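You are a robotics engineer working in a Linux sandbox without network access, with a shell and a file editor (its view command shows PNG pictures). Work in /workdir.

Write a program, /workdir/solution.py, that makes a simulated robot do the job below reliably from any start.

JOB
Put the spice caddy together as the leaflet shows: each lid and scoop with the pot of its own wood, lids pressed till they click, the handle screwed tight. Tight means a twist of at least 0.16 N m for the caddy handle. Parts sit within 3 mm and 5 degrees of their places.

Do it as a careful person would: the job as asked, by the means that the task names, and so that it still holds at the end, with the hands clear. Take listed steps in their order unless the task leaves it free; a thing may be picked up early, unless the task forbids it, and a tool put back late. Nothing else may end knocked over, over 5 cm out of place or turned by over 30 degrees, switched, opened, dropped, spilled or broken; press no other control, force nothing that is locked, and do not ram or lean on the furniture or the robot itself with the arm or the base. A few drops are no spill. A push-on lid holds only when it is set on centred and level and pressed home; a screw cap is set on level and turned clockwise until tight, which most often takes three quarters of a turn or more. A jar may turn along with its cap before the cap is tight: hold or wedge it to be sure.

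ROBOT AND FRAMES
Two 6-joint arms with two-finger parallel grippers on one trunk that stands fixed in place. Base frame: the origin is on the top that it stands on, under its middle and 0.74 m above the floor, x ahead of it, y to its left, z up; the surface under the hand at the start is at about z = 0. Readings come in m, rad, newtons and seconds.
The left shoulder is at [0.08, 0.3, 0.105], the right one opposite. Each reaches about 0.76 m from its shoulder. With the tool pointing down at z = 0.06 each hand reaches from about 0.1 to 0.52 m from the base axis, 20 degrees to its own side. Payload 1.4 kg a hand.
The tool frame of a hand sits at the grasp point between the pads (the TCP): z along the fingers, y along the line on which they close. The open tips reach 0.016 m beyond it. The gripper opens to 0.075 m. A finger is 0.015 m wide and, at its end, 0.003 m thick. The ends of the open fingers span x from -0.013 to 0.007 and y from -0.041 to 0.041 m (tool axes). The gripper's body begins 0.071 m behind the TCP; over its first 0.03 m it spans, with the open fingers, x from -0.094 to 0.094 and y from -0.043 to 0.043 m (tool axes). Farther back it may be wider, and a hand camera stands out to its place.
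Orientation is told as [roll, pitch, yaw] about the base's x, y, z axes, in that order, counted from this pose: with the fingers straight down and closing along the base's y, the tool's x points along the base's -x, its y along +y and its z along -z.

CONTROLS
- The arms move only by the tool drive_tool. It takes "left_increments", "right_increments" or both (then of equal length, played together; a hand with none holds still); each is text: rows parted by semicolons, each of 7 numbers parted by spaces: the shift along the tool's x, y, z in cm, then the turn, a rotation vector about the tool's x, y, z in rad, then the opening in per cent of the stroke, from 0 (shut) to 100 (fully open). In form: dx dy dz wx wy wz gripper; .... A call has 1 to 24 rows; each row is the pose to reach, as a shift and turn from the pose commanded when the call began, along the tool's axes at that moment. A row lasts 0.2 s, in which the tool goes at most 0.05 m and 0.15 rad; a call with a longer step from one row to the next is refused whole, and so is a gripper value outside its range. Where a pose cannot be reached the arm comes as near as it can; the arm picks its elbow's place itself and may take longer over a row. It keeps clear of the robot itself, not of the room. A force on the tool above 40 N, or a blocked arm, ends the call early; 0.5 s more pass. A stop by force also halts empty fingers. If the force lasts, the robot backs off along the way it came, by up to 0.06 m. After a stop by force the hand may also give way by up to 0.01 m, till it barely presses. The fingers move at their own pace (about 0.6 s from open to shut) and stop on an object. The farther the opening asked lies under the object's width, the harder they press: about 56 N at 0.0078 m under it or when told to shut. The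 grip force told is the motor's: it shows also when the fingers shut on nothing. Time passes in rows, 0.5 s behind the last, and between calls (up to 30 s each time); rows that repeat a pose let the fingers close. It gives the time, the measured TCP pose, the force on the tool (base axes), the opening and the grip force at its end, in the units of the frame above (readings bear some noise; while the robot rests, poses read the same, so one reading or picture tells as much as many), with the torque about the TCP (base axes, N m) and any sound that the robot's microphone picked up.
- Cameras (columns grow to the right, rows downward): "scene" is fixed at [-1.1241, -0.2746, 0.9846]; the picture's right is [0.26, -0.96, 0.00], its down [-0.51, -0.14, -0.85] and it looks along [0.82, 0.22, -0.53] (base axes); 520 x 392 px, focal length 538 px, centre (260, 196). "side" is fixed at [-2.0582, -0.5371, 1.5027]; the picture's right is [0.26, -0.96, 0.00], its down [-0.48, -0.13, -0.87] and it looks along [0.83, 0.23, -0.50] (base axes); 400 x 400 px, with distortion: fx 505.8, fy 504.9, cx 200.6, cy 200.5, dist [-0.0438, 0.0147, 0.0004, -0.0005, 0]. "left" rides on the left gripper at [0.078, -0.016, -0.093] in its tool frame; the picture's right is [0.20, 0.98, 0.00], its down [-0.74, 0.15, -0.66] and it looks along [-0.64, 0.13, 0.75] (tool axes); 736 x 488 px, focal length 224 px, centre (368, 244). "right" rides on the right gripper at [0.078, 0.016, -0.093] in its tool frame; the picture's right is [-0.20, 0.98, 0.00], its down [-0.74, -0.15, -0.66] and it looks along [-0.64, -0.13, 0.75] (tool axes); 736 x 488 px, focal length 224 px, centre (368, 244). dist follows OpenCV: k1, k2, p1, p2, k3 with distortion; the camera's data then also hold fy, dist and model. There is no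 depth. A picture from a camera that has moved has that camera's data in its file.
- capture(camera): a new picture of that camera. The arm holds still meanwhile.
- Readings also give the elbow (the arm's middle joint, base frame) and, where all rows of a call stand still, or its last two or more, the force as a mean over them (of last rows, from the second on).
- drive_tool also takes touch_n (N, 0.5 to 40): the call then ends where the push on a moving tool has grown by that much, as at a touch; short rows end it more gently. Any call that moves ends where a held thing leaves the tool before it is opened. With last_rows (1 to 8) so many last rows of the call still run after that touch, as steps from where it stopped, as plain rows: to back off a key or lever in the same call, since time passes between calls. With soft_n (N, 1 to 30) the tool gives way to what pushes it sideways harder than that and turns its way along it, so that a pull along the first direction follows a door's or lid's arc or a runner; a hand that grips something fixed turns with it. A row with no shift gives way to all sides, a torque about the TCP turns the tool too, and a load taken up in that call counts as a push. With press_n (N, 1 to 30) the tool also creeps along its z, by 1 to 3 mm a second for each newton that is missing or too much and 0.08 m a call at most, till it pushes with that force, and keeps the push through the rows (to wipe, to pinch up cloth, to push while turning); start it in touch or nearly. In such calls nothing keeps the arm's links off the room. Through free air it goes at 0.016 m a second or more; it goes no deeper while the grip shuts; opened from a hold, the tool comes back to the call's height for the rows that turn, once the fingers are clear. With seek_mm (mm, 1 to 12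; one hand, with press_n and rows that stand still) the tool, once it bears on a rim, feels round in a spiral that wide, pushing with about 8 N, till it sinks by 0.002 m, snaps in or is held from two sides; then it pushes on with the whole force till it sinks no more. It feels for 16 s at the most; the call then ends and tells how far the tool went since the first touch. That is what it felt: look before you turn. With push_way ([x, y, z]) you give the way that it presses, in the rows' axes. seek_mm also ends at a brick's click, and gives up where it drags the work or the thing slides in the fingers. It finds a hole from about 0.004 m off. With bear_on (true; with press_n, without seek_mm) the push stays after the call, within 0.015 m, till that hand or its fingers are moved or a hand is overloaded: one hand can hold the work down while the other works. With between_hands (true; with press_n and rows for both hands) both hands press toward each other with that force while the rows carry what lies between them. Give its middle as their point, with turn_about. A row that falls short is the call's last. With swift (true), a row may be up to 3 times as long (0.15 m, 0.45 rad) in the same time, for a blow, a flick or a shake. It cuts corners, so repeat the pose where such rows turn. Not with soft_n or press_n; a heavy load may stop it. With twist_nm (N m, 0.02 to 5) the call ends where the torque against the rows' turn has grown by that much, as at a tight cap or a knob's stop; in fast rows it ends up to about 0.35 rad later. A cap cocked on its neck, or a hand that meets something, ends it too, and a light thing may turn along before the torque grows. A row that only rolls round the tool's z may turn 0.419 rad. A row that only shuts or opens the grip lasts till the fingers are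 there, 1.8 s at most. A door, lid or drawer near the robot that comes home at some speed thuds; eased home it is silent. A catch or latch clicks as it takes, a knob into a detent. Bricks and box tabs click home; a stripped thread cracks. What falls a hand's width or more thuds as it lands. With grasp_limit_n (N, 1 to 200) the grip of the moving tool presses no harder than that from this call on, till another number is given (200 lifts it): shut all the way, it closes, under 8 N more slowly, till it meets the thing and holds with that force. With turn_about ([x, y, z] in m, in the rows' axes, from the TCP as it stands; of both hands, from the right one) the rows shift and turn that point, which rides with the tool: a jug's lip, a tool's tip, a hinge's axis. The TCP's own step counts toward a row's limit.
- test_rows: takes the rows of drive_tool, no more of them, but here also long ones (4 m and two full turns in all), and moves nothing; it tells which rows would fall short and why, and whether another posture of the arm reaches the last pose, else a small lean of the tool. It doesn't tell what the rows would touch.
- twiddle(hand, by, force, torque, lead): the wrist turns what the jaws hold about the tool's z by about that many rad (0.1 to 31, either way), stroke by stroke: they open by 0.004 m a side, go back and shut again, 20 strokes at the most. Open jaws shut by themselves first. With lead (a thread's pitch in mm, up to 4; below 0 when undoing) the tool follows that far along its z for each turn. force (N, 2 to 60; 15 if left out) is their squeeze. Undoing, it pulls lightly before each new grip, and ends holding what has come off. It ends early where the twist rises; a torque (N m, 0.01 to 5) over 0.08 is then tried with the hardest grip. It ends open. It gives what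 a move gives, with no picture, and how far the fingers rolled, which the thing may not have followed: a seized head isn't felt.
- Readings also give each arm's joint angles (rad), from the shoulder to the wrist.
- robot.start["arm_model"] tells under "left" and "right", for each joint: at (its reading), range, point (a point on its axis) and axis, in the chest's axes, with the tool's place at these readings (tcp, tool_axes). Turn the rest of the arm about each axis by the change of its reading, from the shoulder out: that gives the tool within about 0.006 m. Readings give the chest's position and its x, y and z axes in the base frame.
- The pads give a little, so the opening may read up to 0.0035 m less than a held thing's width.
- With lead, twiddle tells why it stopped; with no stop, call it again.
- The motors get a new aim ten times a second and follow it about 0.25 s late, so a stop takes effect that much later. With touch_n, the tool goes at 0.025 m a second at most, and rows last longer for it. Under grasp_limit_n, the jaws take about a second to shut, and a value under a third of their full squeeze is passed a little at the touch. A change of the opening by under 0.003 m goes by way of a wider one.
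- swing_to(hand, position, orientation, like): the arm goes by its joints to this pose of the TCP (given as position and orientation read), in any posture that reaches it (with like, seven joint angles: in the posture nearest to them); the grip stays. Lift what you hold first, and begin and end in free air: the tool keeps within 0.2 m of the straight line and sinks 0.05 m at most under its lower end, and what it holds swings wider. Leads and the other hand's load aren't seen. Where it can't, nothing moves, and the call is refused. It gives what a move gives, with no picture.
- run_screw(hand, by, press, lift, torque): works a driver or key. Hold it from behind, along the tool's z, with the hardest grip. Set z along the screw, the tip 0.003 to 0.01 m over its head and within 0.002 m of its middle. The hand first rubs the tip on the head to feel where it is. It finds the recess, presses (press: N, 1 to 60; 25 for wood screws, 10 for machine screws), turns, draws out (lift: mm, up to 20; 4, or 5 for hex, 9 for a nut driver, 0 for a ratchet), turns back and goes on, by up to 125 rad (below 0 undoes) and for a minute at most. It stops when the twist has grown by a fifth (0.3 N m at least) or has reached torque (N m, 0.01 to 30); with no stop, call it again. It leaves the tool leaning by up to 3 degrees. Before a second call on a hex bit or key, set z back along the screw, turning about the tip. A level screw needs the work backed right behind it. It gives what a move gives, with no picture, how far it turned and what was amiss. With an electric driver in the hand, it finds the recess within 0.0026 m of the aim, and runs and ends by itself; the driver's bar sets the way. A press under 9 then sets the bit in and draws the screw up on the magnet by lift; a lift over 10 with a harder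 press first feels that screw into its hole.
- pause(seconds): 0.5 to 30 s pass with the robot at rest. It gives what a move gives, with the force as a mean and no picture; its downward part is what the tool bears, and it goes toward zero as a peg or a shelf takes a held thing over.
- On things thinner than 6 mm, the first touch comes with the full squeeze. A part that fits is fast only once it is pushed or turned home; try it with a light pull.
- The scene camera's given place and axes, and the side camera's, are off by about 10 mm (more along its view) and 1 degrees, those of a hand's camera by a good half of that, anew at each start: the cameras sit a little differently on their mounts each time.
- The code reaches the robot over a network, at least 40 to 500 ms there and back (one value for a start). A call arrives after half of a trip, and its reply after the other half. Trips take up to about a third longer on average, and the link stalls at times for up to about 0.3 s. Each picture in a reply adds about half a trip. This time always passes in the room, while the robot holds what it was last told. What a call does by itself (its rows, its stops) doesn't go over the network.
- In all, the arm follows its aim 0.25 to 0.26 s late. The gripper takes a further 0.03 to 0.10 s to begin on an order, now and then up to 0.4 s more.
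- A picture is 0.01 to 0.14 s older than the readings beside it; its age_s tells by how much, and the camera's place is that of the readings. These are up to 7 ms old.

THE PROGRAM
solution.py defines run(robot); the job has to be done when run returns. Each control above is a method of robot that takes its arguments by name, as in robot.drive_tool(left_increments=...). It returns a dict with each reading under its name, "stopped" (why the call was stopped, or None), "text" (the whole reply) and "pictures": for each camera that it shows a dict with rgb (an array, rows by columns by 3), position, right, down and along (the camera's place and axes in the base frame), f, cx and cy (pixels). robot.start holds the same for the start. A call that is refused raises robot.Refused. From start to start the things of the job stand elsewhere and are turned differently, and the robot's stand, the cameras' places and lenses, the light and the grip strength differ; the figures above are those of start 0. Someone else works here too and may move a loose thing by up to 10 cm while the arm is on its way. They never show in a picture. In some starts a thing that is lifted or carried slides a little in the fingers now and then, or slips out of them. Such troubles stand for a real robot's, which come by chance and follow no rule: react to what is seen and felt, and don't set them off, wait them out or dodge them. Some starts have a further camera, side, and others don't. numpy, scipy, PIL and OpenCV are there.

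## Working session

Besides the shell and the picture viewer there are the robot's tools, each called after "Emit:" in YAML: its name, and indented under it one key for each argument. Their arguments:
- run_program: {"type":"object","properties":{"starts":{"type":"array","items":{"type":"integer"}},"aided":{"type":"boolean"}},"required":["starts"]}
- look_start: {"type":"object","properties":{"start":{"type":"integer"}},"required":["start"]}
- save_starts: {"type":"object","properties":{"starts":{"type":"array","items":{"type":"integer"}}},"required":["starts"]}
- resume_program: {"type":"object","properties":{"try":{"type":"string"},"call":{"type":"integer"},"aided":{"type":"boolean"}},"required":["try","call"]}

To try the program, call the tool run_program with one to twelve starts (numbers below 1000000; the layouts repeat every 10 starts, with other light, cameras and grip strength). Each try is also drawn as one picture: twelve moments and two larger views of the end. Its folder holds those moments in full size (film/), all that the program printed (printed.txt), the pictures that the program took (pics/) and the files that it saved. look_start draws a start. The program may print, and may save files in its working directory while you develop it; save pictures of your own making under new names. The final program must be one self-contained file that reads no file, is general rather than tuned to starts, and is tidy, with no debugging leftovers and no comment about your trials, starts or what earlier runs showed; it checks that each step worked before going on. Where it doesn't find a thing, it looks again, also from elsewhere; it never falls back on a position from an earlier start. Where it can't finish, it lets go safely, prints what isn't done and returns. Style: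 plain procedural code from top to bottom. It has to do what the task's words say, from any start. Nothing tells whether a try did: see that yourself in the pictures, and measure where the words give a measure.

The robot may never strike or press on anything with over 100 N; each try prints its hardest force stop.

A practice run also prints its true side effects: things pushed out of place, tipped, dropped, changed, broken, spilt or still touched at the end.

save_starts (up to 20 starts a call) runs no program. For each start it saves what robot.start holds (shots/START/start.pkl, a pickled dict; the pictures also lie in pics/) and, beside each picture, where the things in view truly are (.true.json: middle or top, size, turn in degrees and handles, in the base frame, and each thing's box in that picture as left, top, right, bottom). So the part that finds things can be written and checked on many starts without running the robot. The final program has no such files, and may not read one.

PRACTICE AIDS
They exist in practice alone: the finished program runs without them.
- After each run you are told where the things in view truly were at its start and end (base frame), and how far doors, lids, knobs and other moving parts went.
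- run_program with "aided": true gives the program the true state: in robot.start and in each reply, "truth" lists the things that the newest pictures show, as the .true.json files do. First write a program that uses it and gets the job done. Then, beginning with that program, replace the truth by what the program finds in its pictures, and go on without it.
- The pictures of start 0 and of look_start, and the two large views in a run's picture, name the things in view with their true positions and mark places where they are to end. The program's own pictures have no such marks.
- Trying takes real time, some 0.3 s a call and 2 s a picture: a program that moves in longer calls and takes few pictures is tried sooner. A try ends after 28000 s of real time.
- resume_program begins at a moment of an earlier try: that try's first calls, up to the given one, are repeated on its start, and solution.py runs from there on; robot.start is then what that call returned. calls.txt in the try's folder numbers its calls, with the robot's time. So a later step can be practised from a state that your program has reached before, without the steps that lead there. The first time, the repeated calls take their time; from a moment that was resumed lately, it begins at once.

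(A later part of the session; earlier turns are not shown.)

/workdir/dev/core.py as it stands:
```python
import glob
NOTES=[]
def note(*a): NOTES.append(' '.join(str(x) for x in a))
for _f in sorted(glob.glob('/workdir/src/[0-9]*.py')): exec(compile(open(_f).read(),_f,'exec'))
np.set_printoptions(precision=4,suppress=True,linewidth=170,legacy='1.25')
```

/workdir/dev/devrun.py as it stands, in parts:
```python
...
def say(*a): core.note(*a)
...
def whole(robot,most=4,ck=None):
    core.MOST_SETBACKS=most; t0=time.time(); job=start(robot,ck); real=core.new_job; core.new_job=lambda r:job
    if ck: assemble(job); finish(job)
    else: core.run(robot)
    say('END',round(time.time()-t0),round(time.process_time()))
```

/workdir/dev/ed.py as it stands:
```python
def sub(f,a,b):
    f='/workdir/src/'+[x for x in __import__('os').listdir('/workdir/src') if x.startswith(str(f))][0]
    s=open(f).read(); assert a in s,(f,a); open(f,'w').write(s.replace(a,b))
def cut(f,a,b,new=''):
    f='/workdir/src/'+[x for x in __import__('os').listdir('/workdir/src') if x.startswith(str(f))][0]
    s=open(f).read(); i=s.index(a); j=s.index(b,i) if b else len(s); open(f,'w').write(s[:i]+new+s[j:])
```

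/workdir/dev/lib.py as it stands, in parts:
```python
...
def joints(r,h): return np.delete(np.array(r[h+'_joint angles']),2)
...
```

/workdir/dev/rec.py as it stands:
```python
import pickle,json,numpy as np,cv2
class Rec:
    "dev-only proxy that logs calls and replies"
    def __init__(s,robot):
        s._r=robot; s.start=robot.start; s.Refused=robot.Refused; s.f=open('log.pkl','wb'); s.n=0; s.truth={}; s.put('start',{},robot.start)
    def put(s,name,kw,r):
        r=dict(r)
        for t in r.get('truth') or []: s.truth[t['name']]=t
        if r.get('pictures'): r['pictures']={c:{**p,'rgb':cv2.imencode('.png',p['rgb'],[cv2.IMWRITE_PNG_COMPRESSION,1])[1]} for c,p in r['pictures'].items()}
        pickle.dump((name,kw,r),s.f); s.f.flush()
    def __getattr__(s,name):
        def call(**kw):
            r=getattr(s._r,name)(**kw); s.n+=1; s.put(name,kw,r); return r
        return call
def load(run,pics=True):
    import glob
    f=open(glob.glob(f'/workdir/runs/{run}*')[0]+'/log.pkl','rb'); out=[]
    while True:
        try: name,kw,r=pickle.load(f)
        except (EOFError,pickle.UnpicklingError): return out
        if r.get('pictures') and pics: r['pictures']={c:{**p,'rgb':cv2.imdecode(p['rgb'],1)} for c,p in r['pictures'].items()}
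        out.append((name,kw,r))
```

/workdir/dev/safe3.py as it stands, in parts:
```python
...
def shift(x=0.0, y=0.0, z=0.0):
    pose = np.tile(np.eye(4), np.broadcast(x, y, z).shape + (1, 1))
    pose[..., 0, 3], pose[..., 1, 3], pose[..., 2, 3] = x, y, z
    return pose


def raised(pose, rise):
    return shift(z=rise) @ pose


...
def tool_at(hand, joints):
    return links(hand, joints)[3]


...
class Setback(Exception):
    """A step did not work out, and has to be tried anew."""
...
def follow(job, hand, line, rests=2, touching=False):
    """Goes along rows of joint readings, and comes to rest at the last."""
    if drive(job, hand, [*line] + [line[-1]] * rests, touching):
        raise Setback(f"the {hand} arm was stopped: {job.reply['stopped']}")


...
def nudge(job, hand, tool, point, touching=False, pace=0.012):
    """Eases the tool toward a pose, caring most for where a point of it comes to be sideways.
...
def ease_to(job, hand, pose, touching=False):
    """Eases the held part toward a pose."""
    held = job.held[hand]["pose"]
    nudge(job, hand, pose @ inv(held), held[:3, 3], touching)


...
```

```bash
cd /workdir/runs && show(){ awk -v a=$2 -v b=$3 '$1>=a && $1<=b' $1/notes.txt | cut -c1-200; echo ======; }; show 034_start149 50 62 | grep -v "   see"; show 034_start149 678 714 | grep -v "   see [^w]"; show 034_start149 752 757 | grep -v "   see"
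```

```text
50 drive l 7  miss [ 0.1  0.3 -1.4] F [-1.1, 1.2, 1.3] 0.052  
51 drive l 5  miss [-0.4  0.6  2.3] F [-0.2, -0.3, 1.1] 0.052  
52 drive l 4  miss [0.3 0.9 1.3] F [-1.8, -0.4, 3.4] 0.0517  
52 at grasp [ 1.5 -0.2 -0.5  0.2  0.3 -0.1]
53 drive l 1  miss [ 1.1 -0.7 -0.4] F [-2.0, 0.2, 2.4] 0.0302  
53 gripped handle 0.0302 0.032 53.3
54 drive l 5  miss [-1.4  2.3 -7. ] F [0.2, 0.6, -1.5] 0.0302  
54 lift [0.63, 0.16, -1.47]
55 drive l 6  miss [-0.2  0.4 -1.5] F [0.7, -0.1, -1.2] 0.0302  
56    held tight 0.97 107 [ 0.4 -1.2 -0.  -0.7 -0.2 -0. ]
56    held wide 0.98 106 [ 0.3 -1.5 -0.  -1.  -0.1 -0.1]
56 travel left 3 [-46. -29. 136.  25.  91.  -1.]
57 drive l 29  miss [ 153.5 -164.2   49.5] F [-1.2, 0.9, -0.2] 0.0 stopped in row 10 (left hand): the held thing left the tool; the commanded pose is now the measured one 
57 SETBACK the left arm was stopped: stopped in row 10 (left hand): the held thing left the tool; the commanded pose is now the measured one
57 STEP handle
58 drive l 2  miss [ 1.1 -0.7 -3.2] F [-0.9, 1.0, -0.5] 0.0  
58 STEP handle
58 travel left 2 [-21.  14.  72.  83.  92.   2.]
59 drive l 17  miss [ 2.8 -1.8 -0.4] F [-2.6, -0.9, -2.1] 0.075  
60 blob [41.4 28.8] 0.29 None 0.0
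60 blob [46.  35.5] 0.3 None 0.0
60 blob [61.  27.6] 0.42 None 0.0
60 blob [41.4 28.8] 0.29 None 0.0
60 blob [46.  35.5] 0.3 None 0.0
60 blob [61.  27.6] 0.42 None 0.0
60 travel left 2 [-21.   2. 108.  49.  92.   1.]
61 drive l 5  miss [ 0.4 -1.  -2.4] F [2.3, 0.2, 0.1] 0.075  
62 blob [41.4 28.9] 0.21 None 0.0
62 blob [46. 36.] 0.23 handle 0.14
62 blob [58.8 27.7] 0.35 None 0.0
62 blob [27.7 69.5] 0.36 None 0.0
62 blob [41.4 28.9] 0.21 None 0.0
62 blob [46. 36.] 0.23 handle 0.14
62 blob [58.8 27.7] 0.35 None 0.0
62 blob [27.7 69.5] 0.36 None 0.0
62 travel left 2 [-43.   8.  79.  81.  75. -56.]
======
678 blob [4.  5.5] 0.31 walnut lid 0.76
678 blob [30.7  6.9] 0.4 None 0.0
678 blob [ -6.8 -35. ] 0.66 None 0.0
678 blob [ 14.9 -45.4] 0.75 None 0.0
678 found walnut lid 0.76 0.31 127
678 plan walnut lid left 12 (array([17.3, 44.7]), 127) inf 29.0 11.9 8.4 127
678 travel left 3 [ 57. -28. 153.  36.  54.  98.]
680 drive l 25  miss [ 0.2  2.2 -1.1] F [0.2, -0.3, 0.5] 0.0663  
681    see walnut lid 0.81 63 1.9 [ 1.7  1.8  2.6 -4.5  1.4  0. ]
681    see walnut scoop 0.87 92 1.8 [ 0.2 -0.5  0.4  0.   0.3  0. ]
682 drive l 19  miss [ 1.5 -7.2 12.1] F [0.7, 1.2, 6.1] 0.0663  
683 drive l 10  miss [ 0.7 -8.5 10.6] F [-2.7, 1.2, 9.4] 0.0663  
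684    see walnut lid 0.76 52 1.9 [ 0.8 -2.8  0.8 -0.1  0.   0.1]
684    see walnut scoop 0.9 87 4.8 [-1.2  1.8 -4.8  0.7  0.2 -0.1]
685 drive l 8  miss [-2.6  8.2 -7.5] F [2.1, 3.7, 8.9] 0.0657  
686 drive l 12  miss [-1.4 10.  -2.4] F [9.2, 16.2, 21.5] 0.0659  
687 drive l 11  miss [-1.3  8.7  0.6] F [-0.3, 1.9, 3.6] 0.0659 stopped in row 6 (left hand): the force on the tool passed its limit at 40 N (the readings are from after the stop); the commanded pose 
687 SETBACK the left arm was stopped: stopped in row 6 (left hand): the force on the tool passed its limit at 40 N (the readings are from after the stop); the commanded pose is now the measured one
687 STEP walnut lid
688 drive l 5  miss [ 0.1  0.1 -1.1] F [0.3, 0.5, -2.5] 0.066  {'stops so far': '1, the hardest at 40 N'}
688 lift [0.11, -0.28, -2.23]
689 drive l 16  miss [ 0.4 -1.1 -0.2] F [-0.2, -0.3, -1.3] 0.066  {'stops so far': '1, the hardest at 40 N'}
689 STEP walnut lid
689 plan walnut lid left 12 (array([ 6.9, 52. ]), 127) inf 26.5 8.9 8.5 127
689 travel left 2 [ 60. -34. 156.  32.  58. 105.]
690 drive l 5  miss [-0.8  0.3  2.4] F [-0.3, -0.8, 1.1] 0.066  {'stops so far': '1, the hardest at 40 N'}
691    see walnut lid 0.4 31 3.1 [-3.3  0.6  4.1 -0.  -0.1  0.1]
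691    see walnut lid 0.44 31 1.2 [ 6.7 -4.6 -8.2 -0.8  0.3  0. ]
691 SETBACK the walnut lid is not where it was
691 STEP walnut lid
692 drive l 5  miss [-0.4  1.5 -2.1] F [-0.9, 0.1, -1.9] 0.066  {'stops so far': '1, the hardest at 40 N'}
692 lift [-0.42, -0.66, -1.78]
693 drive l 10  miss [ 0.4 -1.3 -0.3] F [0.2, 0.4, -1.0] 0.066  {'stops so far': '1, the hardest at 40 N'}
693 STEP walnut lid
693 travel left 3 [ 68.  -5.  93.  80.  71. -60.]
695 drive l 29  miss [-0.6  0.2  1.5] F [-0.1, 1.4, -1.2] 0.0749  {'stops so far': '1, the hardest at 40 N'}
696    see walnut scoop 0.77 49 0.8 [-0.   0.5 -0.   0.  -0.2 -0. ]
696 blob [15.   8.4] 0.24 None 0.0
696 found walnut lid 0.85 0.28 0
696 plan walnut lid left 0 (array([ 6., 52.]), 0) inf 13.1 4.9 2.8 0
696 travel left 3 [ 54. -22. 149.  44.  50. 102.]
698 drive l 32  miss [-0.4 -0.1 -0.5] F [-0.2, -0.1, 0.7] 0.038  {'stops so far': '1, the hardest at 40 N'}
699    see walnut lid 1.0 51 0.6 [ 2.1 -0.5 -0.2 -0.  -0.1  0. ]
699    see walnut scoop 0.97 55 0.6 [ 0.4  1.  -0.5  0.1  0.1  0.1]
700 drive l 12  miss [ 0.5 -0.2 -1.5] F [0.7, 0.7, 1.7] 0.038  {'stops so far': '1, the hardest at 40 N'}
701 drive l 11  miss [-0.4  0.4  0.6] F [0.2, 0.3, 0.8] 0.038  {'stops so far': '1, the hardest at 40 N'}
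702    see walnut lid 1.0 50 0.9 [-1.4 -0.4 -0.1  0.  -0.   0. ]
703 drive l 11  miss [ 0.1 -0.  -0.5] F [-0.3, 1.6, 1.3] 0.038  {'stops so far': '1, the hardest at 40 N'}
704 drive l 9  miss [-1.2 -0.5  1.9] F [2.0, 0.9, 2.0] 0.038  {'stops so far': '1, the hardest at 40 N'}
705 drive l 4  miss [-1.4  0.2 -0.9] F [0.5, 0.5, 0.5] 0.038  {'stops so far': '1, the hardest at 40 N'}
705 at grasp [-0.2  1.1  1.5 -0.   0.3  0.1]
706 drive l 1  miss [ 0.2 -0.3  0.2] F [0.0, 0.9, 0.5] 0.0176  {'stops so far': '1, the hardest at 40 N'}
706 gripped walnut lid 0.0176 0.0184 53.5
707 drive l 5  miss [ 1.   0.6 -0.5] F [0.1, -0.2, -1.8] 0.0172  {'stops so far': '1, the hardest at 40 N'}
707 lift [-1.25, -0.7, -2.15]
708 drive l 6  miss [-0.  -0.4 -0.8] F [0.0, -0.9, -2.0] 0.0172  {'stops so far': '1, the hardest at 40 N'}
709    held tight 1.0 39 [ 0.3  0.4 -0.1  0.3 -0.3  0. ]
709    held wide 1.0 38 [ 0.3  0.5 -0.4  0.1  0.   0. ]
709 travel left 3 [-123.   12.  124.   66.   58.   51.]
712 drive l 55  miss [ 1.5 -2.2 -3.9] F [-0.5, 0.5, 0.0] 0.0002 stopped in row 7 (left hand): the held thing left the tool; the commanded pose is now the measured one {'stops so far': '1, the hardest 
712 SETBACK the left arm was stopped: stopped in row 7 (left hand): the held thing left the tool; the commanded pose is now the measured one
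712 STEP walnut lid
713 drive l 2  miss [ 0.2  0.2 -0. ] F [-0.8, 0.2, -0.6] 0.0002  {'stops so far': '1, the hardest at 40 N'}
714 drive l 5  miss [ 0.7 -0.3 -0.3] F [-0.6, -0.2, -1.1] 0.0002  {'stops so far': '1, the hardest at 40 N'}
714 lift [-0.43, -0.05, -1.48]
======
752 drive r 7  miss [0.8 0.1 1.8] F [2.2, 0.4, 0.3] 0.0356  {'stops so far': '1, the hardest at 40 N'}
753 drive r 4  miss [-0.6  0.2 -1.2] F [3.1, -0.2, 1.2] 0.0356  {'stops so far': '1, the hardest at 40 N'}
753 at grasp [ 0.6  0.5  1.1  0.7 -0.3 -0. ]
754 drive r 1  miss [-0.6 -0.1 -0.9] F [1.7, -1.1, -0.6] 0.0149  {'stops so far': '1, the hardest at 40 N'}
754 gripped ash scoop 0.0149 0.015 53.3
755 drive r 5  miss [-1.6 -0.2 -1.6] F [0.1, 0.3, -0.8] 0.0001  {'stops so far': '1, the hardest at 40 N'}
755 lift [-0.23, 0.01, -2.09]
756 drive r 5  miss [ -0.1  -0.7 -22.5] F [1.6, -0.1, 0.7] 0.0001 stopped in row 1 (right hand): the held thing left the tool; the commanded pose is now the measured one {'stops so far': '1, the harde
756 SETBACK the right arm was stopped: stopped in row 1 (right hand): the held thing left the tool; the commanded pose is now the measured one
756 STEP ash scoop
757 drive r 2  miss [-1.3 -0.1 -2.3] F [0.0, -0.1, 1.3] 0.0001  {'stops so far': '1, the hardest at 40 N'}
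======
```

```bash
cd /workdir && python - <<'E'
import glob,re,numpy as np
L=[]
for f in sorted(glob.glob('runs/02[4-9]*/notes.txt')+glob.glob('runs/03*/notes.txt')):
    ls=open(f).read().split('\n'); 
    for i,l in enumerate(ls[:-1]):
        m=re.match(r'(\d+) drive (.) (\d+) .*miss \[(.*?)\] F \[(.*?)\]',l)
        if not m: continue
        nx=ls[i+1].split(' ')[1] if len(ls[i+1].split(' '))>1 else ''
        if nx in('press','turned','lowered') or int(m[3])<3: continue
        F=np.array(m[5].split(','),float); e=np.array(m[4].split(),float)
        L.append((np.linalg.norm(F),f[5:17],int(m[1]),F,e,ls[i-1][:50],nx))
L.sort(key=lambda x:-x[0]); print(len(L),np.percentile([x[0] for x in L],[50,90,99,99.9]))
for x in L[:45]: print(round(x[0],1),*x[1:])
E
```

```text
10283 [1.96468827 3.88458492 6.25662842 8.6379895 ]
28.4 034_start149 686 [ 9.2 16.2 21.5] [-1.4 10.  -2.4] 685 drive l 8  miss [-2.6  8.2 -7.5] F [2.1, 3.7,  drive
12.9 030_start126 145 [ 2.  -0.6 12.7] [ 0.9 -0.5  3.5] 144 drive l 5  miss [ 1.2 -0.9  3.7] F [2.3, -0.4, at
9.9 034_start149 685 [2.1 3.7 8.9] [-2.6  8.2 -7.5] 684    see walnut scoop 0.9 87 4.8 [-1.2  1.8 -4.8 drive
9.9 034_start149 683 [-2.7  1.2  9.4] [ 0.7 -8.5 10.6] 682 drive l 19  miss [ 1.5 -7.2 12.1] F [0.7, 1.2, 
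9.8 028_start106 590 [-8.9  1.8 -3.7] [2.5 2.9 4.6] 589 travel right 2 [-9. 53. 35. 58. 90.  5.] travel
9.6 029_start117 814 [-9.3 -1.5 -1.6] [-1.7  1.2 -0.3] 813 travel right 2 [ 4. 52. 48. 32. 88.  2.] travel
9.2 029_start114 722 [-8.6 -0.2 -3.3] [ 2.9 -0.7  1. ] 721 travel right 2 [-6. 50. 39. 70. 89.  1.] blob
8.9 029_start111 518 [-0.7 -8.4 -2.7] [ 0.1 -0.1  5.3] 517 travel left 2 [-86.  47.  43.  68.  92.   0.] travel
8.8 029_start111 203 [-5.7 -5.9 -3.2] [-1.3 -2.6  5.8] 202 travel right 2 [40. 43. 49. 49. 89. -2.] 
8.7 024_start73/ 255 [ 8.1 -3.   1.1] [ 1.  -1.3  0.3] 254 travel left 4 [19. 47. 48. 67. 95. 14.] 
8.6 029_start111 851 [-6.  -5.5 -2.9] [ 1.1 -0.5  6.4] 850 travel right 2 [40. 43. 48. 50. 89. -2.] 
8.6 032_start139 445 [-3.6  7.7 -1.5] [ 0.8 -1.3  1.8] 444 travel left 3 [67. 49. 46. 83. 90. 86.] 
8.6 030_start126 144 [ 2.3 -0.4  8.3] [ 1.2 -0.9  3.7] 143 drive l 7  miss [ 1.4 -0.9  4. ] F [1.9, -0.3, drive
8.5 024_start79/ 26 [-7.1 -2.7 -3.8] [-1.6  4.3 -1.4] 25 travel left 2 [-22.  34.  55.  70.  89.  -6.] 
8.2 029_start114 664 [-6.2 -5.1 -1.9] [ 1.4 -2.   5. ] 663 travel left 2 [-44.  51.  44.  59. 137.  59.] travel
8.2 024_start70/ 233 [-8.   1.4 -1.2] [-2.  -2.6  2.3] 232 travel left 4 [ 5. 42. 59. 49. 93.  4.] 
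8.1 028_start106 366 [-7.7  0.9 -2.3] [1.2 1.6 3.1] 365 travel right 2 [-9. 53. 36. 58. 90.  5.] travel
8.1 029_start111 282 [ 2.  -7.5 -2.2] [-1.8 -2.6 -0.4] 281 travel left 2 [-107.   46.   51.   73.   86.   
8.0 028_start106 207 [-6.4 -2.3 -4.2] [10.3 -0.3  0.4] 206 travel right 2 [ 20.  48.  32.  79. 116.  64.] blob
7.8 028_start106 142 [-7.4  0.  -2.6] [ 1.2  0.9 -1.7] 141 travel right 2 [-10.  53.  35.  58.  90.   5.] blob
7.8 032_start135 417 [-2.1  7.3 -1.7] [-3.1 -0.2  2.7] 415 travel left 3 [ 72.  52.  41.  71.  78. -26.] 
7.7 029_start117 720 [-1.9  7.2 -2.1] [-2.5  1.3  3.8] 718 travel left 2 [79. 41. 54. 76. 90.  1.] 
7.7 026_start85/ 165 [-6.6  1.6 -3.6] [0.6 0.1 0.1] 164 lift [-4.55, 2.01, -2.24] DROP
7.7 030_start124 133 [-5.1  0.4  5.7] [-0.6  0.8  1.8] 132 drive l 4  miss [-0.8  1.   2.1] F [-5.4, 0.9, at
7.6 028_start106 200 [-6.9 -0.2 -3.1] [-0.3  0.2 -3.8] 199 travel right 2 [ 7. 50. 40. 54. 90.  5.] travel
7.5 029_start117 381 [-1.5  7.  -2.3] [1.7 2.4 5.6] 379 travel left 2 [79. 41. 55. 76. 90.  1.] 
7.5 033_start141 367 [-5.1  5.  -2.3] [-0.4 -2.   2.7] 366 travel left 2 [42. 36. 67. 66. 90. -2.] 
7.5 024_start73/ 230 [ 7.2 -1.   1.8] [0.1 0.1 1.4] 229 drive l 9  miss [-0.4 -0.3 -1.4] F [5.1, -0.6, line
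7.5 030_start124 132 [-5.4  0.9  5.1] [-0.8  1.   2.1] 131 drive l 6  miss [-0.8  1.   2. ] F [-1.9, -0.5 drive
7.4 034_start145 297 [-5.8 -4.1 -2.1] [-0.9 -1.1  4.7] 296 travel left 4 [-24.  43.  54.  69.  78. -36.] 
7.3 029_start114 541 [-2.9 -6.5 -1.8] [ 0.2  3.5 -0.3] 540 travel left 2 [-67.  53.  36.  61.  93.   3.] travel
7.3 032_start134 435 [-3.6 -5.4 -3.4] [-0.5  1.8  7.3] 434 travel right 2 [ 58.  49.  47.  56.  72. -29.] 
7.3 032_start132 401 [-4.9 -5.2 -1.6] [ 0.4  0.4 -0.6] 400 drive r 4  miss [0.  0.3 0.4] F [-3.2, -2.7, - line
7.3 032_start133 216 [ 7.2 -1.3 -0.2] [ -1.7  -0.8 -14.6] 215 gripped cherry pot 0.0499 0.051 55.7 lift
7.2 024_start71/ 336 [-4.6  5.3 -1.8] [ 0.6 -0.3  2.2] 334 travel left 2 [51. 41. 59. 59. 92.  7.] 
7.2 026_start89/ 153 [-6.6 -1.7 -2.4] [1.2 2.2 3.7] 152 travel left 3 [-11.  42.  55.  63.  93.   5.] 
7.2 026_start89/ 102 [-2.4  5.5 -4. ] [-0.6  0.   6.8] 101 travel left 2 [ 59.  33.  60.  60. 103.  26.] drive
7.2 024_start75/ 239 [-5.4 -3.5 -3.2] [-1.9  0.2  5.5] 238 travel left 4 [-24.  42.  56.  68.  77. -36.] 
7.2 024_start70/ 33 [-6.9 -0.1 -1.9] [1.6 0.9 7.6] 32 drive l 6  miss [-1.6  0.4 -6.1] F [-1.8, 0.3,  at
7.2 028_start106 283 [-6.7  0.2 -2.5] [ 0.3 -7.  -0.7] 282 travel right 2 [-2. 50. 41. 54. 90.  5.] travel
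7.2 034_start147 305 [5.8 3.5 2.3] [ 0.9  0.9 -2.2] 304 drive r 4  miss [1.5 0.5 1.6] F [-2.6, -1.1, - at
7.1 029_start111 468 [-1.  -6.5 -2.8] [-1.1 -3.7 -0.4] 467 travel left 2 [-82.  47.  43.  68.  92.   0.] travel
7.1 029_start114 428 [-5.6 -4.2 -1.4] [-1.6 -2.6  4.9] 427 travel left 2 [-39.  45.  59.  25.  93.   3.] blob
7.1 029_start114 37 [ 4.8 -5.2  0.8] [-0.1  1.  -8.5] 36 gripped ash scoop 0.0277 0.03 60.1 lift
7.1 032_start136 346 [-5.3  4.7 -0.1] [ 1.8 -1.5 -1.4] 345 drive l 6  miss [-1.   1.6 -1.6] F [-3.5, 2.2, drive
```

```bash
cd /workdir/dev && grep -n "touching\|pace" ../src/*.py | cut -c1-170
```

```text
../src/10_frames.py:3:from types import SimpleNamespace
../src/10_frames.py:84:    pieces = [np.linspace(a, b, max(1, int(np.ceil(norm(b - a) / step))), endpoint=False)
../src/20_shapes.py:56:    arc = np.linspace(0, np.pi / 2, 5 if rounding else 1)
../src/25_things.py:58:    slope = np.linspace((-95, 0), (59.5, 260.3), 27)
../src/50_belief.py:28:    job = SimpleNamespace(robot=robot, reply=robot.start, doubt=np.zeros((6 * len(STATES),) * 2),
../src/70_move.py:32:    return np.concatenate([carried(pose, np.array([(0, 0, z, 0.05) for z in np.linspace(*span)]))
../src/70_move.py:99:    shifts, turns = pose_steps(tool_at(hand, np.linspace(start, end, 11)))
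../src/70_move.py:100:    return np.linspace(start, end, 1 + max(1, int(np.ceil(10 * max(shifts.max() / stride, turns.max() / swing)))))
../src/70_move.py:156:def drive(job, hand, line, touching=False, play=PLAY, **options):
../src/70_move.py:160:    While touching, it is put down to the touch, and the next call takes it back.
../src/70_move.py:181:    if not touching or job.reply["stopped"]:
../src/70_move.py:188:def follow(job, hand, line, rests=2, touching=False):
../src/70_move.py:190:    if drive(job, hand, [*line] + [line[-1]] * rests, touching):
../src/70_move.py:216:def nudge(job, hand, tool, point, touching=False, pace=0.012):
../src/70_move.py:232:    follow(job, hand, np.linspace(joints, joints + step, 3 + int(np.abs(step).max() / pace))[1:], 2, touching)
../src/75_look.py:49:    sight_lines = np.concatenate([np.linspace(cameras[best, :3, 3], point, 12, axis=1)[:, :-2], np.zeros((80, 10, 1))], axis=2)
../src/80_grasp.py:66:        sight_line = np.c_[np.linspace(job.mounts[hand][:3, 3], PAD, 8)[:-2], np.full(6, 0.0)]
../src/90_job.py:38:        follow(job, hand, [line[0], start], touching=True)
../src/90_job.py:112:def ease_to(job, hand, pose, touching=False):
../src/90_job.py:115:    nudge(job, hand, pose @ inv(held), held[:3, 3], touching)
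../src/90_job.py:164:    follow(job, hand, straight(job, hand, raised(seat, -depth) @ inv(job.held[hand]["pose"]), 4 * MM), touching=True)
../src/95_run.py:40:        angles = np.linspace(start, end, 2 + int(abs(end - start) / 0.12))[1:]
```

```bash
cd /workdir/dev && export OMP_NUM_THREADS=1 OPENBLAS_NUM_THREADS=1 && python - <<'E'
from ed import *
sub(70,'def nudge(job, hand, tool, point, touching=False, pace=0.012):','def nudge(job, hand, tool, point):')
sub(70,'''    follow(job, hand, np.linspace(joints, joints + step, 3 + int(np.abs(step).max() / pace))[1:], 2, touching)
''','''    follow(job, hand, np.linspace(joints, joints + step, 3 + int(np.abs(step).max() / 0.012))[1:])
    short = norm((tool_at(hand, job.joints[hand]) - tool_at(hand, joints + step))[:3, 3])
    if norm(job.reply[hand + "_ft_force"]) > 12 and short > 4 * MM:
        raise Setback(f"the {hand} hand has met something")
''')
sub(90,'def ease_to(job, hand, pose, touching=False):','def ease_to(job, hand, pose):')
sub(90,'held[:3, 3], touching)','held[:3, 3])')
E
cat > bias.py <<'E'
"dev: aim off on purpose at the first try with each part"
from devrun import *
def bias(robot,mm=2.3):
    real=core.line_up; done=[]; rng=np.random.default_rng()
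    def line_up(job,hand,name):
        seat=real(job,hand,name)
        if name not in done:
            done.append(name); a=rng.uniform(0,6.28); seat=shift(mm*MM*np.cos(a),mm*MM*np.sin(a))@seat; say('BIAS',name,round(a/DEG))
            for r in (6,3): ease_to(job,hand,raised(seat,ENTRY[SHAPES[name]['kind']]+r*MM))
        return seat
    core.line_up=line_up; whole(robot,8)
E
cat > ../solution.py <<'E'
import sys; sys.path.insert(0,'/workdir/dev')
from bias import *
def run(robot): bias(robot,2.5)
E
```

```text
(no output)
```

Emit:
run_program:
  starts: [140,143,148,151]
  aided: true

```text
start 140: the program ran to its end; ended at 1237 s after 608 calls; force stops 0; side effects: none; picture: runs/035_start140/film.png
truly, at the start (base frame, m): caddy board middle [0.321, 0.187, 0.017], turned 35.0 degrees; ash spice pot middle [0.747, 0.225, 0.025], turned 57.0 degrees; ash spice scoop middle [0.139, -0.11, 0.021], turned 76.0 degrees; cherry spice pot middle [0.604, 0.258, 0.025], turned 50.0 degrees; cherry spice scoop middle [0.134, 0.094, 0.007], turned 5.0 degrees; walnut spice pot middle [0.513, 0.339, 0.025], turned -159.0 degrees; walnut spice scoop middle [0.248, -0.056, 0.014], turned -103.0 degrees; ash pot lid middle [0.301, -0.2, 0.016], turned -40.0 degrees; cherry pot lid middle [0.492, 0.119, 0.016], turned -145.0 degrees; walnut pot lid middle [-0.037, -0.131, 0.016], turned 59.0 degrees; caddy handle middle [0.778, 0.316, 0.056], turned 139.0 degrees; scoop rest middle [0.187, -0.065, 0.007], turned -131.0 degrees; leaflet middle [0.571, -0.075, 0.133], turned -134.0 degrees
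truly, at the end (base frame, m): caddy board middle [0.32, 0.187, 0.017], turned 35.0 degrees; ash spice pot middle [0.228, 0.18, 0.036], turned -12.0 degrees; ash spice scoop middle [0.286, 0.094, 0.024], turned 36.0 degrees; cherry spice pot middle [0.293, 0.226, 0.036], turned 10.0 degrees; cherry spice scoop middle [0.352, 0.139, 0.024], turned 35.0 degrees; walnut spice pot middle [0.359, 0.271, 0.036], turned -171.0 degrees; walnut spice scoop middle [0.418, 0.187, 0.024], turned 35.0 degrees; ash pot lid middle [0.228, 0.18, 0.071], turned 3.0 degrees; cherry pot lid middle [0.293, 0.226, 0.071], turned 167.0 degrees; walnut pot lid middle [0.359, 0.271, 0.071], turned -61.0 degrees; caddy handle middle [0.324, 0.181, 0.076], turned 133.0 degrees; scoop rest middle [0.187, -0.065, 0.007], turned -130.0 degrees; oiled scoop middle [-0.143, -0.413, 0.024], turned -45.0 degrees
Trying again: the ash pot did not go into its place.
Trying again: the walnut scoop is not to be seen in the fingers.
The caddy is put together.

start 143: the program ran to its end; ended at 720 s after 448 calls; force stops 0; side effects: none; picture: runs/035_start143/film.png
truly, at the start (base frame, m): caddy board middle [0.458, 0.194, 0.017], turned -68.0 degrees; ash spice pot middle [0.677, 0.343, 0.025], turned -96.0 degrees; ash spice scoop middle [0.222, -0.102, 0.007], turned 117.0 degrees; cherry spice pot middle [0.728, 0.218, 0.025], turned 29.0 degrees; cherry spice scoop middle [0.344, -0.03, 0.007], turned -28.0 degrees; walnut spice pot middle [0.473, 0.446, 0.025], turned 28.0 degrees; walnut spice scoop middle [0.248, 0.136, 0.007], turned -7.0 degrees; ash pot lid middle [-0.001, -0.125, 0.016], turned -52.0 degrees; cherry pot lid middle [0.098, 0.091,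 0.016], turned -71.0 degrees; walnut pot lid middle [0.256, -0.188, 0.016], turned 132.0 degrees; caddy handle middle [0.591, 0.485, 0.056], turned -29.0 degrees; scoop rest middle [0.131, -0.032, 0.007], turned -135.0 degrees; leaflet middle [0.596, -0.038, 0.133], turned -135.0 degrees
truly, at the end (base frame, m): caddy board middle [0.459, 0.195, 0.017], turned -79.0 degrees; ash spice pot middle [0.418, 0.559, 0.025], turned -70.0 degrees; ash spice scoop middle [0.222, -0.102, 0.007], turned 117.0 degrees; cherry spice pot middle [0.728, 0.218, 0.025], turned 29.0 degrees; cherry spice scoop middle [0.344, -0.03, 0.007], turned -28.0 degrees; walnut spice pot middle [0.473, 0.446, 0.025], turned 28.0 degrees; walnut spice scoop middle [0.248, 0.136, 0.007], turned -7.0 degrees; ash pot lid middle [-0.001, -0.125, 0.016], turned -52.0 degrees; cherry pot lid middle [0.098, 0.091, 0.016], turned -71.0 degrees; walnut pot lid middle [0.256, -0.188, 0.016], turned 132.0 degrees; caddy handle middle [0.452, 0.194, 0.076], turned -78.0 degrees; scoop rest middle [0.131, -0.032, 0.007], turned -135.0 degrees; oiled scoop middle [-0.143, -0.413, 0.024], turned -45.0 degrees
Trying again: the handle did not go into its place.
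Trying again: the handle does not get tight.
Trying again: the ash pot did not go into its place.
Trying again: the ash pot did not go into its place.
Trying again: the ash pot did not go into its place.
Trying again: the ash pot did not go into its place.
Trying again: the ash pot did not go into its place.
Trying again: the ash pot did not go into its place.
Trying again: the ash pot did not go into its place.
Trying again: the ash pot did not go into its place.
Giving up: too much has gone wrong with the ash pot.
Not done: ash pot, cherry pot, walnut pot, ash lid, cherry lid, walnut lid, ash scoop, cherry scoop, walnut scoop.

start 148: the program ran to its end; ended at 1389 s after 799 calls; force stops 0; side effects: none; picture: runs/035_start148/film.png
truly, at the start (base frame, m): caddy board middle [0.392, 0.144, 0.017], turned -142.0 degrees; ash spice pot middle [0.679, 0.351, 0.025], turned -57.0 degrees; ash spice scoop middle [0.319, -0.067, 0.007], turned 55.0 degrees; cherry spice pot middle [0.39, 0.386, 0.025], turned 97.0 degrees; cherry spice scoop middle [0.26, -0.212, 0.007], turned 39.0 degrees; walnut spice pot middle [0.573, 0.259, 0.025], turned 167.0 degrees; walnut spice scoop middle [0.092, -0.112, 0.017], turned 153.0 degrees; ash pot lid middle [0.039, 0.144, 0.016], turned -108.0 degrees; cherry pot lid middle [0.228, -0.09, 0.016], turned -136.0 degrees; walnut pot lid middle [0.263, 0.259, 0.016], turned -83.0 degrees; caddy handle middle [0.518, 0.5, 0.056], turned -124.0 degrees; scoop rest middle [0.12, -0.055, 0.007], turned -150.0 degrees; leaflet middle [0.547, -0.066, 0.133], turned -129.0 degrees
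truly, at the end (base frame, m): caddy board middle [0.391, 0.146, 0.017], turned -142.0 degrees; ash spice pot middle [0.483, 0.159, 0.036], turned -95.0 degrees; ash spice scoop middle [0.419, 0.239, 0.024], turned -141.0 degrees; cherry spice pot middle [0.42, 0.11, 0.036], turned 44.0 degrees; cherry spice scoop middle [0.355, 0.19, 0.024], turned -140.0 degrees; walnut spice pot middle [0.357, 0.06, 0.036], turned 131.0 degrees; walnut spice scoop middle [0.294, 0.14, 0.024], turned -141.0 degrees; ash pot lid middle [0.483, 0.159, 0.071], turned -95.0 degrees; cherry pot lid middle [0.42, 0.11, 0.071], turned -92.0 degrees; walnut pot lid middle [0.357, 0.06, 0.071], turned -101.0 degrees; caddy handle middle [0.387, 0.152, 0.076], turned -160.0 degrees; scoop rest middle [0.12, -0.055, 0.007], turned -150.0 degrees; oiled scoop middle [-0.143, -0.413, 0.024], turned -45.0 degrees; leaflet middle [0.547, -0.066, 0.133], turned -129.0 degrees
Trying again: the ash lid did not go into its place.
Trying again: the cherry lid did not go into its place.
Trying again: the cherry lid did not go into its place.
Trying again: the walnut lid did not go into its place.
Trying again: the walnut lid did not go into its place.
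Trying again: the ash scoop does not sit in its place.
Trying again: the cherry scoop does not sit in its place.
The caddy is put together.

start 151: the program ran to its end; ended at 890 s after 549 calls; force stops 0; side effects: none; picture: runs/035_start151/film.png
truly, at the start (base frame, m): caddy board middle [0.357, 0.199, 0.017], turned -91.0 degrees; ash spice pot middle [0.333, 0.426, 0.025], turned 156.0 degrees; ash spice scoop middle [0.17, -0.025, 0.007], turned -119.0 degrees; cherry spice pot middle [0.16, 0.487, 0.025], turned -161.0 degrees; cherry spice scoop middle [0.285, -0.256, 0.007], turned 140.0 degrees; walnut spice pot middle [0.215, 0.631, 0.025], turned 115.0 degrees; walnut spice scoop middle [0.223, 0.132, 0.007], turned 122.0 degrees; ash pot lid middle [0.564, -0.063, 0.016], turned -101.0 degrees; cherry pot lid middle [0.384, 0.013, 0.016], turned 116.0 degrees; walnut pot lid middle [0.488, -0.27, 0.016], turned -142.0 degrees; caddy handle middle [0.385, 0.544, 0.056], turned -165.0 degrees; leaflet middle [0.571, 0.304, 0.133], turned -92.0 degrees; oiled scoop middle [0.341, -0.543, 0.024], turned 0.0 degrees; scoop rest middle [0.266, -0.08, 0.007], turned -90.0 degrees; oiled spoon middle [0.158, -0.531, 0.02], turned 0.0 degrees; oiled scoop middle [0.341, -0.634, 0.024], turned 0.0 degrees
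truly, at the end (base frame, m): caddy board middle [0.359, 0.2, 0.017], turned -91.0 degrees; ash spice pot middle [0.407, 0.279, 0.036], turned 123.0 degrees; ash spice scoop middle [0.304, 0.281, 0.024], turned -91.0 degrees; cherry spice pot middle [0.405, 0.199, 0.036], turned -177.0 degrees; cherry spice scoop middle [0.3, 0.201, 0.024], turned -92.0 degrees; walnut spice pot middle [0.403, 0.119, 0.036], turned 23.0 degrees; walnut spice scoop middle [0.299, 0.122, 0.024], turned -92.0 degrees; ash pot lid middle [0.407, 0.279, 0.071], turned -72.0 degrees; cherry pot lid middle [0.405, 0.199, 0.071], turned -167.0 degrees; walnut pot lid middle [0.403, 0.119, 0.071], turned -81.0 degrees; caddy handle middle [0.351, 0.2, 0.076], turned 151.0 degrees; oiled spoon middle [0.158, -0.531, 0.02], turned 0.0 degrees; oiled scoop middle [0.341, -0.543, 0.024], turned 0.0 degrees; oiled spoon middle [0.158, -0.6, 0.02], turned 0.0 degrees; oiled spoon rest middle [0.162, -0.635, 0.007], turned -90.0 degrees; scoop rest middle [0.266, -0.08, 0.007], turned -90.0 degrees
Trying again: the cherry pot did not go into its place.
Trying again: the ash lid did not go into its place.
Trying again: the cherry lid did not go into its place.
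The caddy is put together.
```

```bash
cd /workdir/runs && show(){ awk -v a=$2 -v b=$3 '$1>=a && $1<=b' $1/notes.txt | cut -c1-170; }; grep -nE "BIAS|lowered|SETBACK|strokes|placed|line up| plan " 035_start143/notes.txt | cut -d: -f2 | cut -c1-100 | head -90;  grep "turned" 035_start143/notes.txt | cut -c1-60 | awk 'NR%6==0 || NR>70' | paste - - | head -40
```

```text
24 plan handle left 8 direct 3.7 3.7 1.3 0.7 0
40 line up [-0.2 -0.4 25.8  0.5 -0.1  0. ]
43 line up [ 1.1 -0.3 16.2  0.3 -0.5 -0. ]
43 BIAS handle 250
46 lowered [ 2.4  0.3 14.   0.5 -1.1  0.2]
48 lowered [ 1.  -0.1 13.8  0.6 -1.2  0.3]
50 lowered [ 0.3  0.5 13.4  0.6 -1.3  0.1]
52 lowered [ 1.8  0.5 13.8  0.6 -1.3  0. ]
54 lowered [ 5.2  2.4 13.8  0.4 -1.2 -0.1]
56 lowered [ 1.3  1.5 13.7  0.6 -1.   0.2]
58 lowered [-0.5 -0.1 13.6  0.3 -1.2 -0.1]
58 SETBACK the handle did not go into its place
64 line up [ 0.5  0.7 25.5 -0.4  0.5  0.2]
67 line up [-1.4 -0.6 16.9 -0.2  0.3 -0. ]
71 line up [ 1.5  0.  17.7  0.2 -1.   0.3]
75 line up [-0.4 -0.3 15.8  0.1 -1.   0.3]
76 lowered [ 1.9 -0.6 13.   0.3 -1.  -0.1]
78 lowered [-0.   0.2 13.   0.3 -1.   0.3]
80 lowered [ 1.1  0.2  6.   0.3 -0.7  0.2]
80 strokes -60.0 80.0 5.9948
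205 SETBACK the handle does not get tight
210 plan handle left 6 direct 4.0 4.0 0.4 3.6 0
218 strokes -50.0 60.0 0.0292
224 placed handle [-1.4  0.7  0.  -0.4  0.3  0. ]
224 placed handle [-1.4  0.7  0.  -0.4  0.3  0. ]
224 placed handle [-1.4  0.7  0.  -0.4  0.3  0. ]
224 placed handle [-1.4  0.7  0.  -0.4  0.3  0. ]
224 plan ash pot left 9 direct 5.5 5.5 1.7 0.2 0
240 line up [-0.2  0.9 19.3 -0.1 -0.1 -0.4]
243 line up [ 0.8 -0.3  9.8 -0.2  0.2 -0.5]
243 BIAS ash pot 251
246 lowered [ 4.8  0.4  7.5  0.2 -1.4  0.2]
248 lowered [ 3.3  0.1  7.7  0.2 -1.6  0.2]
250 lowered [ 4.7  0.5  7.5  0.1 -1.6  0. ]
252 lowered [ 4.9  0.1  7.7  0.3 -1.4 -0. ]
254 lowered [ 2.8 -0.2  7.3 -0.  -1.3 -0.4]
256 lowered [ 3.2  0.1  7.6  0.3 -1.5  0.2]
258 lowered [ 3.1  0.2  7.7  0.1 -1.4 -0.3]
258 SETBACK the ash pot did not go into its place
265 line up [ 0.1  0.4 20.9  0.2 -0.1 -0.1]
268 line up [-0.1  0.  11.1  0.1 -0.1 -0.1]
269 lowered [ 7.7  1.3  7.9  0.3 -1.6 -0.1]
271 lowered [ 2.5  0.   7.5 -0.1 -1.  -0.2]
273 lowered [ 3.7  1.1  7.5 -0.  -1.1  0.1]
275 lowered [ 1.1 -0.4  7.7  0.  -1.2  0.1]
277 lowered [ 0.2  0.9  7.6  0.1 -1.3  0.2]
279 lowered [ 6.2  0.3  8.1  0.3 -2.   0.2]
281 lowered [ 4.7 -0.1  7.7 -0.2 -1.4 -0.1]
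281 SETBACK the ash pot did not go into its place
288 line up [ 1.1  0.1 20.8 -0.2 -0.  -0. ]
291 line up [-0.7 -0.5 11.  -0.  -0.  -0.6]
292 lowered [ 8.6  0.4  7.8  0.3 -2.1 -0.4]
294 lowered [ 2.3  0.7  7.3  0.1 -1.2  0.1]
296 lowered [ 5.   0.5  7.6  0.2 -1.3  0.1]
298 lowered [ 4.6 -0.5  7.7  0.1 -1.2  0.2]
300 lowered [ 4.1  0.5  7.5  0.4 -1.4  0. ]
302 lowered [ 3.5 -0.9  6.9 -0.1 -1.5 -0.1]
304 lowered [ 3.2 -0.3  6.9 -0.2 -1.6 -0.2]
304 SETBACK the ash pot did not go into its place
311 line up [-0.1  0.2 19.1  0.1 -0.   0.2]
314 line up [ 0.9 -0.6 11.8 -0.1 -0.1  0.5]
315 lowered [ 8.2  1.3  7.5  0.2 -2.2  0.3]
317 lowered [ 2.9 -0.1  7.7 -0.  -1.4  0.3]
319 lowered [ 4.6  1.1  7.4  0.2 -1.7  0. ]
321 lowered [ 3.8  1.1  7.7  0.3 -2.   0.1]
323 lowered [ 4.   2.1  7.4  0.2 -0.9 -0.1]
325 lowered [ 1.8  0.5  5.7  0.2 -1.1  0.3]
327 lowered [ 2.1 -0.6  5.6  0.2 -1.4 -0.3]
327 SETBACK the ash pot did not go into its place
333 lowered [ 2.9 -0.2 -0.3 -0.1 -0.6  0.1]
337 plan ash pot left 6 direct 1.2 1.2 0.3 0.2 0
352 line up [ 0.5  0.2 20.4  0.3  0.5  0. ]
355 line up [ 0.2 -0.4  8.3  0.3  0.2  0. ]
356 lowered [-0.5  0.4  7.9  0.3 -0.   0.1]
358 lowered [-1.6 -0.3  8.   0.3 -0.2  0.1]
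360 lowered [ 1.7  1.3  8.2  0.6 -0.8 -0. ]
362 lowered [-0.  -0.3  8.3  0.7 -0.9  0.1]
364 lowered [ 1.2  0.7  7.8  0.2 -0.7 -0.2]
366 lowered [ 0.8  0.9  8.1  0.6 -0.5  0.4]
368 lowered [-0.5  0.4  8.3  0.5 -0.8 -0.1]
368 SETBACK the ash pot did not go into its place
375 line up [-0.2 -0.1 20.4  0.3  0.1  0.1]
378 line up [-0.3  0.  10.   0.3  0.3  0.2]
379 lowered [-0.4  0.2  7.5  0.2  0.1  0. ]
381 lowered [-1.6 -0.8  7.6  0.2 -0.  -0. ]
383 lowered [ 0.7  1.8  8.1  0.7 -0.8 -0.1]
385 lowered [-0.2 -0.6  8.3  0.6 -1.1 -0.2]
387 lowered [ 2.1  1.8  8.   0.5 -0.6 -0. ]
389 lowered [ 2.3  1.8  8.1  0.9 -0.6  0.2]
391 lowered [ 0.5  0.3  8.2  0.7 -0.8 -0.1]
90 turned 97 0.04 [0.  1.4 7.7]	96 turned 200 0.07 [-0.5 -0.   7.4]
106 turned 304 0.07 [-0.4  0.7  4. ]	116 turned 408 0.11 [-0.3  1.5  4.2]
126 turned 517 0.05 [1.1 2.  3.3]	132 turned 618 0.09 [ 0.7 -0.   3.7]
142 turned 714 0.09 [-0.3  0.7  2.1]	152 turned 816 0.07 [0.4 1.8 3.1]
162 turned 920 0.06 [1.  0.9 2.3]	168 turned 1033 0.02 [ 1.1 -0.6  2.1]
178 turned 1130 0.06 [1.3 0.9 1. ]	187 turned 1219 0.09 [1.  2.5 1.4]
188 turned 1237 0.1 [1.7 2.  1.4]	189 turned 1254 0.1 [1.9 1.8 1.3]
190 turned 1271 0.08 [2.5 1.1 1.1]	191 turned 1289 0.06 [2.  0.7 1.1]
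192 turned 1309 0.01 [ 1.7 -0.9  1.3]	193 turned 1320 0.07 [1.1 0.2 1.1]
198 turned 1339 0.07 [0.1 1.2 0. ]	199 turned 1358 0.07 [ 0.8  0.9 -0.2]
200 turned 1377 0.09 [ 0.7  1.1 -0.5]	201 turned 1394 0.09 [ 0.5  1.1 -0.5]
202 turned 1412 0.08 [ 1.3  0.9 -0.5]	203 turned 1431 0.23 [ 1.1  0.2 -0.6]
204 turned 1440 0.27 [-1.7  1.5 -1.7]	205 turned 1448 0.32 [-1.8  1.2 -1.7]
219 turned 18 0.72 [-3.4  0.6 -0.1]	
```

```bash
cd /workdir/runs && awk '$1>=196 && $1<=270' 035_start143/notes.txt | grep -E "see (board|handle)|turned|drive l . .*F|held" | grep -vE "^2(4[4-9]|5.) drive" | cut -c1-130 | head -90
```

```text
197 drive l 1  miss [ 0.  -0.1  0. ] F [-1.6, 2.1, 0.5] 0.0298  
198 drive l 3  miss [11.2  0.2 13.8] F [2.2, -1.1, 4.9] 0.0298  
198 turned 1339 0.07 [0.1 1.2 0. ]
199 drive l 3  miss [14.5 -2.4 15.9] F [1.4, -1.7, 3.8] 0.0298  
199 turned 1358 0.07 [ 0.8  0.9 -0.2]
200 drive l 3  miss [16.4 -3.4 17.4] F [2.4, -1.1, 5.4] 0.0298  
200 turned 1377 0.09 [ 0.7  1.1 -0.5]
201 drive l 3  miss [17.  -3.7 17.8] F [3.1, -1.1, 3.6] 0.0299  
201 turned 1394 0.09 [ 0.5  1.1 -0.5]
202 drive l 3  miss [15.6 -4.4 16.5] F [-1.1, 0.2, 1.4] 0.0299  
202 turned 1412 0.08 [ 1.3  0.9 -0.5]
203 drive l 3  miss [12.4 -5.1 14.4] F [-1.3, -1.1, 2.9] 0.0299  
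203 turned 1431 0.23 [ 1.1  0.2 -0.6]
204 drive l 2  miss [ 25.4 -11.2  32.9] F [-3.6, -1.7, 7.5] 0.0299  
204 turned 1440 0.27 [-1.7  1.5 -1.7]
205 drive l 2  miss [ 20.9 -12.   31.2] F [-3.7, -0.7, 6.8] 0.0299  
205 turned 1448 0.32 [-1.8  1.2 -1.7]
206 drive l 3  miss [ 0.7 -1.3  1.4] F [0.2, 0.4, 1.3] 0.0299  
207 drive l 2  miss [-0.3 -1.3  0.3] F [2.2, 1.1, 1.9] 0.0299  
208 drive l 1  miss [ 0.  0. -0.] F [0.2, 0.6, -0.5] 0.0383  
209 drive l 5  miss [ 0.7 -0.6 -3.3] F [-0.7, 0.0, -1.8] 0.0383  
210 drive l 5  miss [-1.2 -0.5  3. ] F [-3.5, 1.0, -1.8] 0.0383  
212    see board 0.95 289 1.2 [ 0.  -1.7 -0.5  0.3  0.1 -0.2]
212    see handle 0.94 108 0.4 [ 0.4  0.3 -0.3 -0.4  0.3 -0. ]
213 drive l 9  miss [0.8 0.4 2.7] F [0.2, 0.0, 0.9] 0.0522  
214 drive l 8  miss [-0.1 -0.  -1.3] F [1.1, -0.2, 0.9] 0.0522  
215    see board 0.96 304 0.4 [ 0.3  0.2  0.1  0.1 -0.  -0. ]
215    see handle 0.94 120 0.7 [-0.1  0.   0.3  0.   0.   0. ]
216 drive l 6  miss [ 0.4 -0.1  0.4] F [-1.3, 1.2, 1.5] 0.0522  
217 drive l 6  miss [-0.4 -0.5 -0.1] F [-1.1, 1.0, 1.8] 0.0522  
218 drive l 1  miss [ 0.3  0.4 -0.4] F [0.6, 0.0, 3.5] 0.0304  
219 drive l 3  miss [ 6.7  0.5 11.7] F [1.0, -0.6, 5.5] 0.0304  
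219 turned 18 0.72 [-3.4  0.6 -0.1]
220 drive l 2  miss [0.3 0.4 0.4] F [1.8, -0.4, 2.8] 0.0304  
221 drive l 1  miss [-0.5 -0.1 -0.9] F [1.9, -0.1, 0.8] 0.0381  
222 drive l 5  miss [-1.6  0.2 -1.7] F [-3.0, 1.2, -1.3] 0.0381  
223 drive l 5  miss [-0.1 -0.6 -0.4] F [-2.9, 2.2, -2.8] 0.0381  
224    see board 0.42 120 6.4 [ 3.7  0.8 -1.3  0.1  0.1 -4.4]
224    see handle 0.99 113 1.2 [-2.7  0.7 -0.1 -0.5  0.2 -0. ]
224    see board 0.32 91 6.7 [ 3.5  1.  -0.9  0.1 -0.  -4.5]
227 drive l 8  miss [ 1.7 -0.6 -0.1] F [-0.4, -0.1, 1.1] 0.0749  
228 drive l 6  miss [-0.5 -0.3 -0. ] F [0.2, -0.4, 1.0] 0.0749  
230 drive l 6  miss [-1.4  0.2 -2.8] F [-0.9, -0.2, 1.0] 0.0749  
231 drive l 6  miss [-1.9 -0.2 -1.8] F [-2.6, -1.0, 0.5] 0.0749  
232 drive l 4  miss [ 1.1 -0.3  0.2] F [-1.1, -0.3, 0.3] 0.0749  
233 drive l 1  miss [ 0.1  0.2 -0. ] F [-0.1, -0.6, 0.3] 0.0546  
234 drive l 5  miss [ -0.2  -0.3 -11.2] F [4.3, -0.2, -0.7] 0.0546  
235 drive l 6  miss [ 0.4 -0.7 -0.2] F [2.5, 0.2, -0.7] 0.0546  
236    held tight 0.96 70 [ 0.1 -0.   0.  -0.1 -0.4 -0. ]
236    held wide 0.82 60 [-1.6 -0.9  0.5 -1.1  1.2 -0.5]
237 drive l 9  miss [-0.7  0.5  5. ] F [3.3, -0.4, 1.1] 0.0546  
238    see board 0.44 74 4.2 [ 4.  -2.9  2.5 -1.   0.9 -3.2]
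238    see handle 1.0 121 1.0 [ 2.7  0.6 -0.2  0.   0.1  0.1]
238    see board 0.46 81 4.4 [ 2.9 -1.8  0.7 -0.1  0.1 -3.4]
238    held tight 0.94 68 [-0.  -0.   0.  -0.  -0.2  0. ]
239 drive l 8  miss [0.2 1.3 1.7] F [0.6, 0.3, 0.7] 0.0546  
240 drive l 5  miss [-0.3  0.8 -0.7] F [0.3, 0.2, 0.7] 0.0546  
241    see board 0.52 81 4.2 [-1.1 -3.4  1.6 -0.6  0.7 -3.5]
241    see handle 0.97 86 0.2 [-0.1  0.   0.  -0.   0.1  0. ]
241    see board 0.5 76 3.8 [-0.2 -2.2  0.8 -0.3  0.5 -3.7]
241    held tight 0.87 63 [ 0.  -0.   0.1 -0.  -0.1 -0. ]
242 drive l 5  miss [-0.8  0.6  0.5] F [0.3, 0.5, 1.0] 0.0546  
243 drive l 5  miss [ 0.8 -0.7 -1.2] F [-0.3, 0.5, 1.3] 0.0546  
260 drive l 5  miss [-1.7  0.4 -1.5] F [-0.4, 0.4, -2.2] 0.0546  
262 drive l 5  miss [-0.3 -1.2  3.2] F [1.0, -0.5, 1.7] 0.0546  
263    see board 0.54 91 3.7 [ 0.3 -0.  -0.3 -0.2  0.4 -5.2]
263    see handle 0.95 106 1.5 [-1.8  1.4 -0.4 -0.1  0.1  0. ]
263    see board 0.55 91 4.0 [ 2.1 -1.6  0.  -0.   0.2 -4.9]
263    held tight 0.86 63 [-0.  -0.   0.  -0.  -0.1  0. ]
264 drive l 6  miss [ 0.3 -0.4  0.1] F [-0.4, -0.6, -0.1] 0.0546  
265 drive l 6  miss [-0.   0.4  0.9] F [-0.3, -0.5, 1.0] 0.0546  
266    see board 0.57 87 4.1 [-0.8 -2.7  1.6 -0.5  0.7 -4.5]
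266    see handle 0.98 106 0.3 [-0.4  0.2  0.1  0.   0.   0. ]
266    see board 0.57 85 3.8 [ 0.7 -1.8  0.7 -0.2  0.4 -5.1]
266    held tight 0.9 66 [ 0.  0.  0.  0. -0. -0.]
267 drive l 5  miss [ 0.1 -0.3 -0.4] F [-0.6, -0.3, 1.3] 0.0546  
268 drive l 5  miss [-0.2  0.1  0.1] F [-0.8, 0.1, 1.0] 0.0546  
269 drive l 6  miss [ 6.9  0.1 10.6] F [-0.8, -0.9, 3.3] 0.0546  
270 drive l 6  miss [ 2.  -0.3 -2.6] F [1.6, 0.0, -1.0] 0.0546  
```

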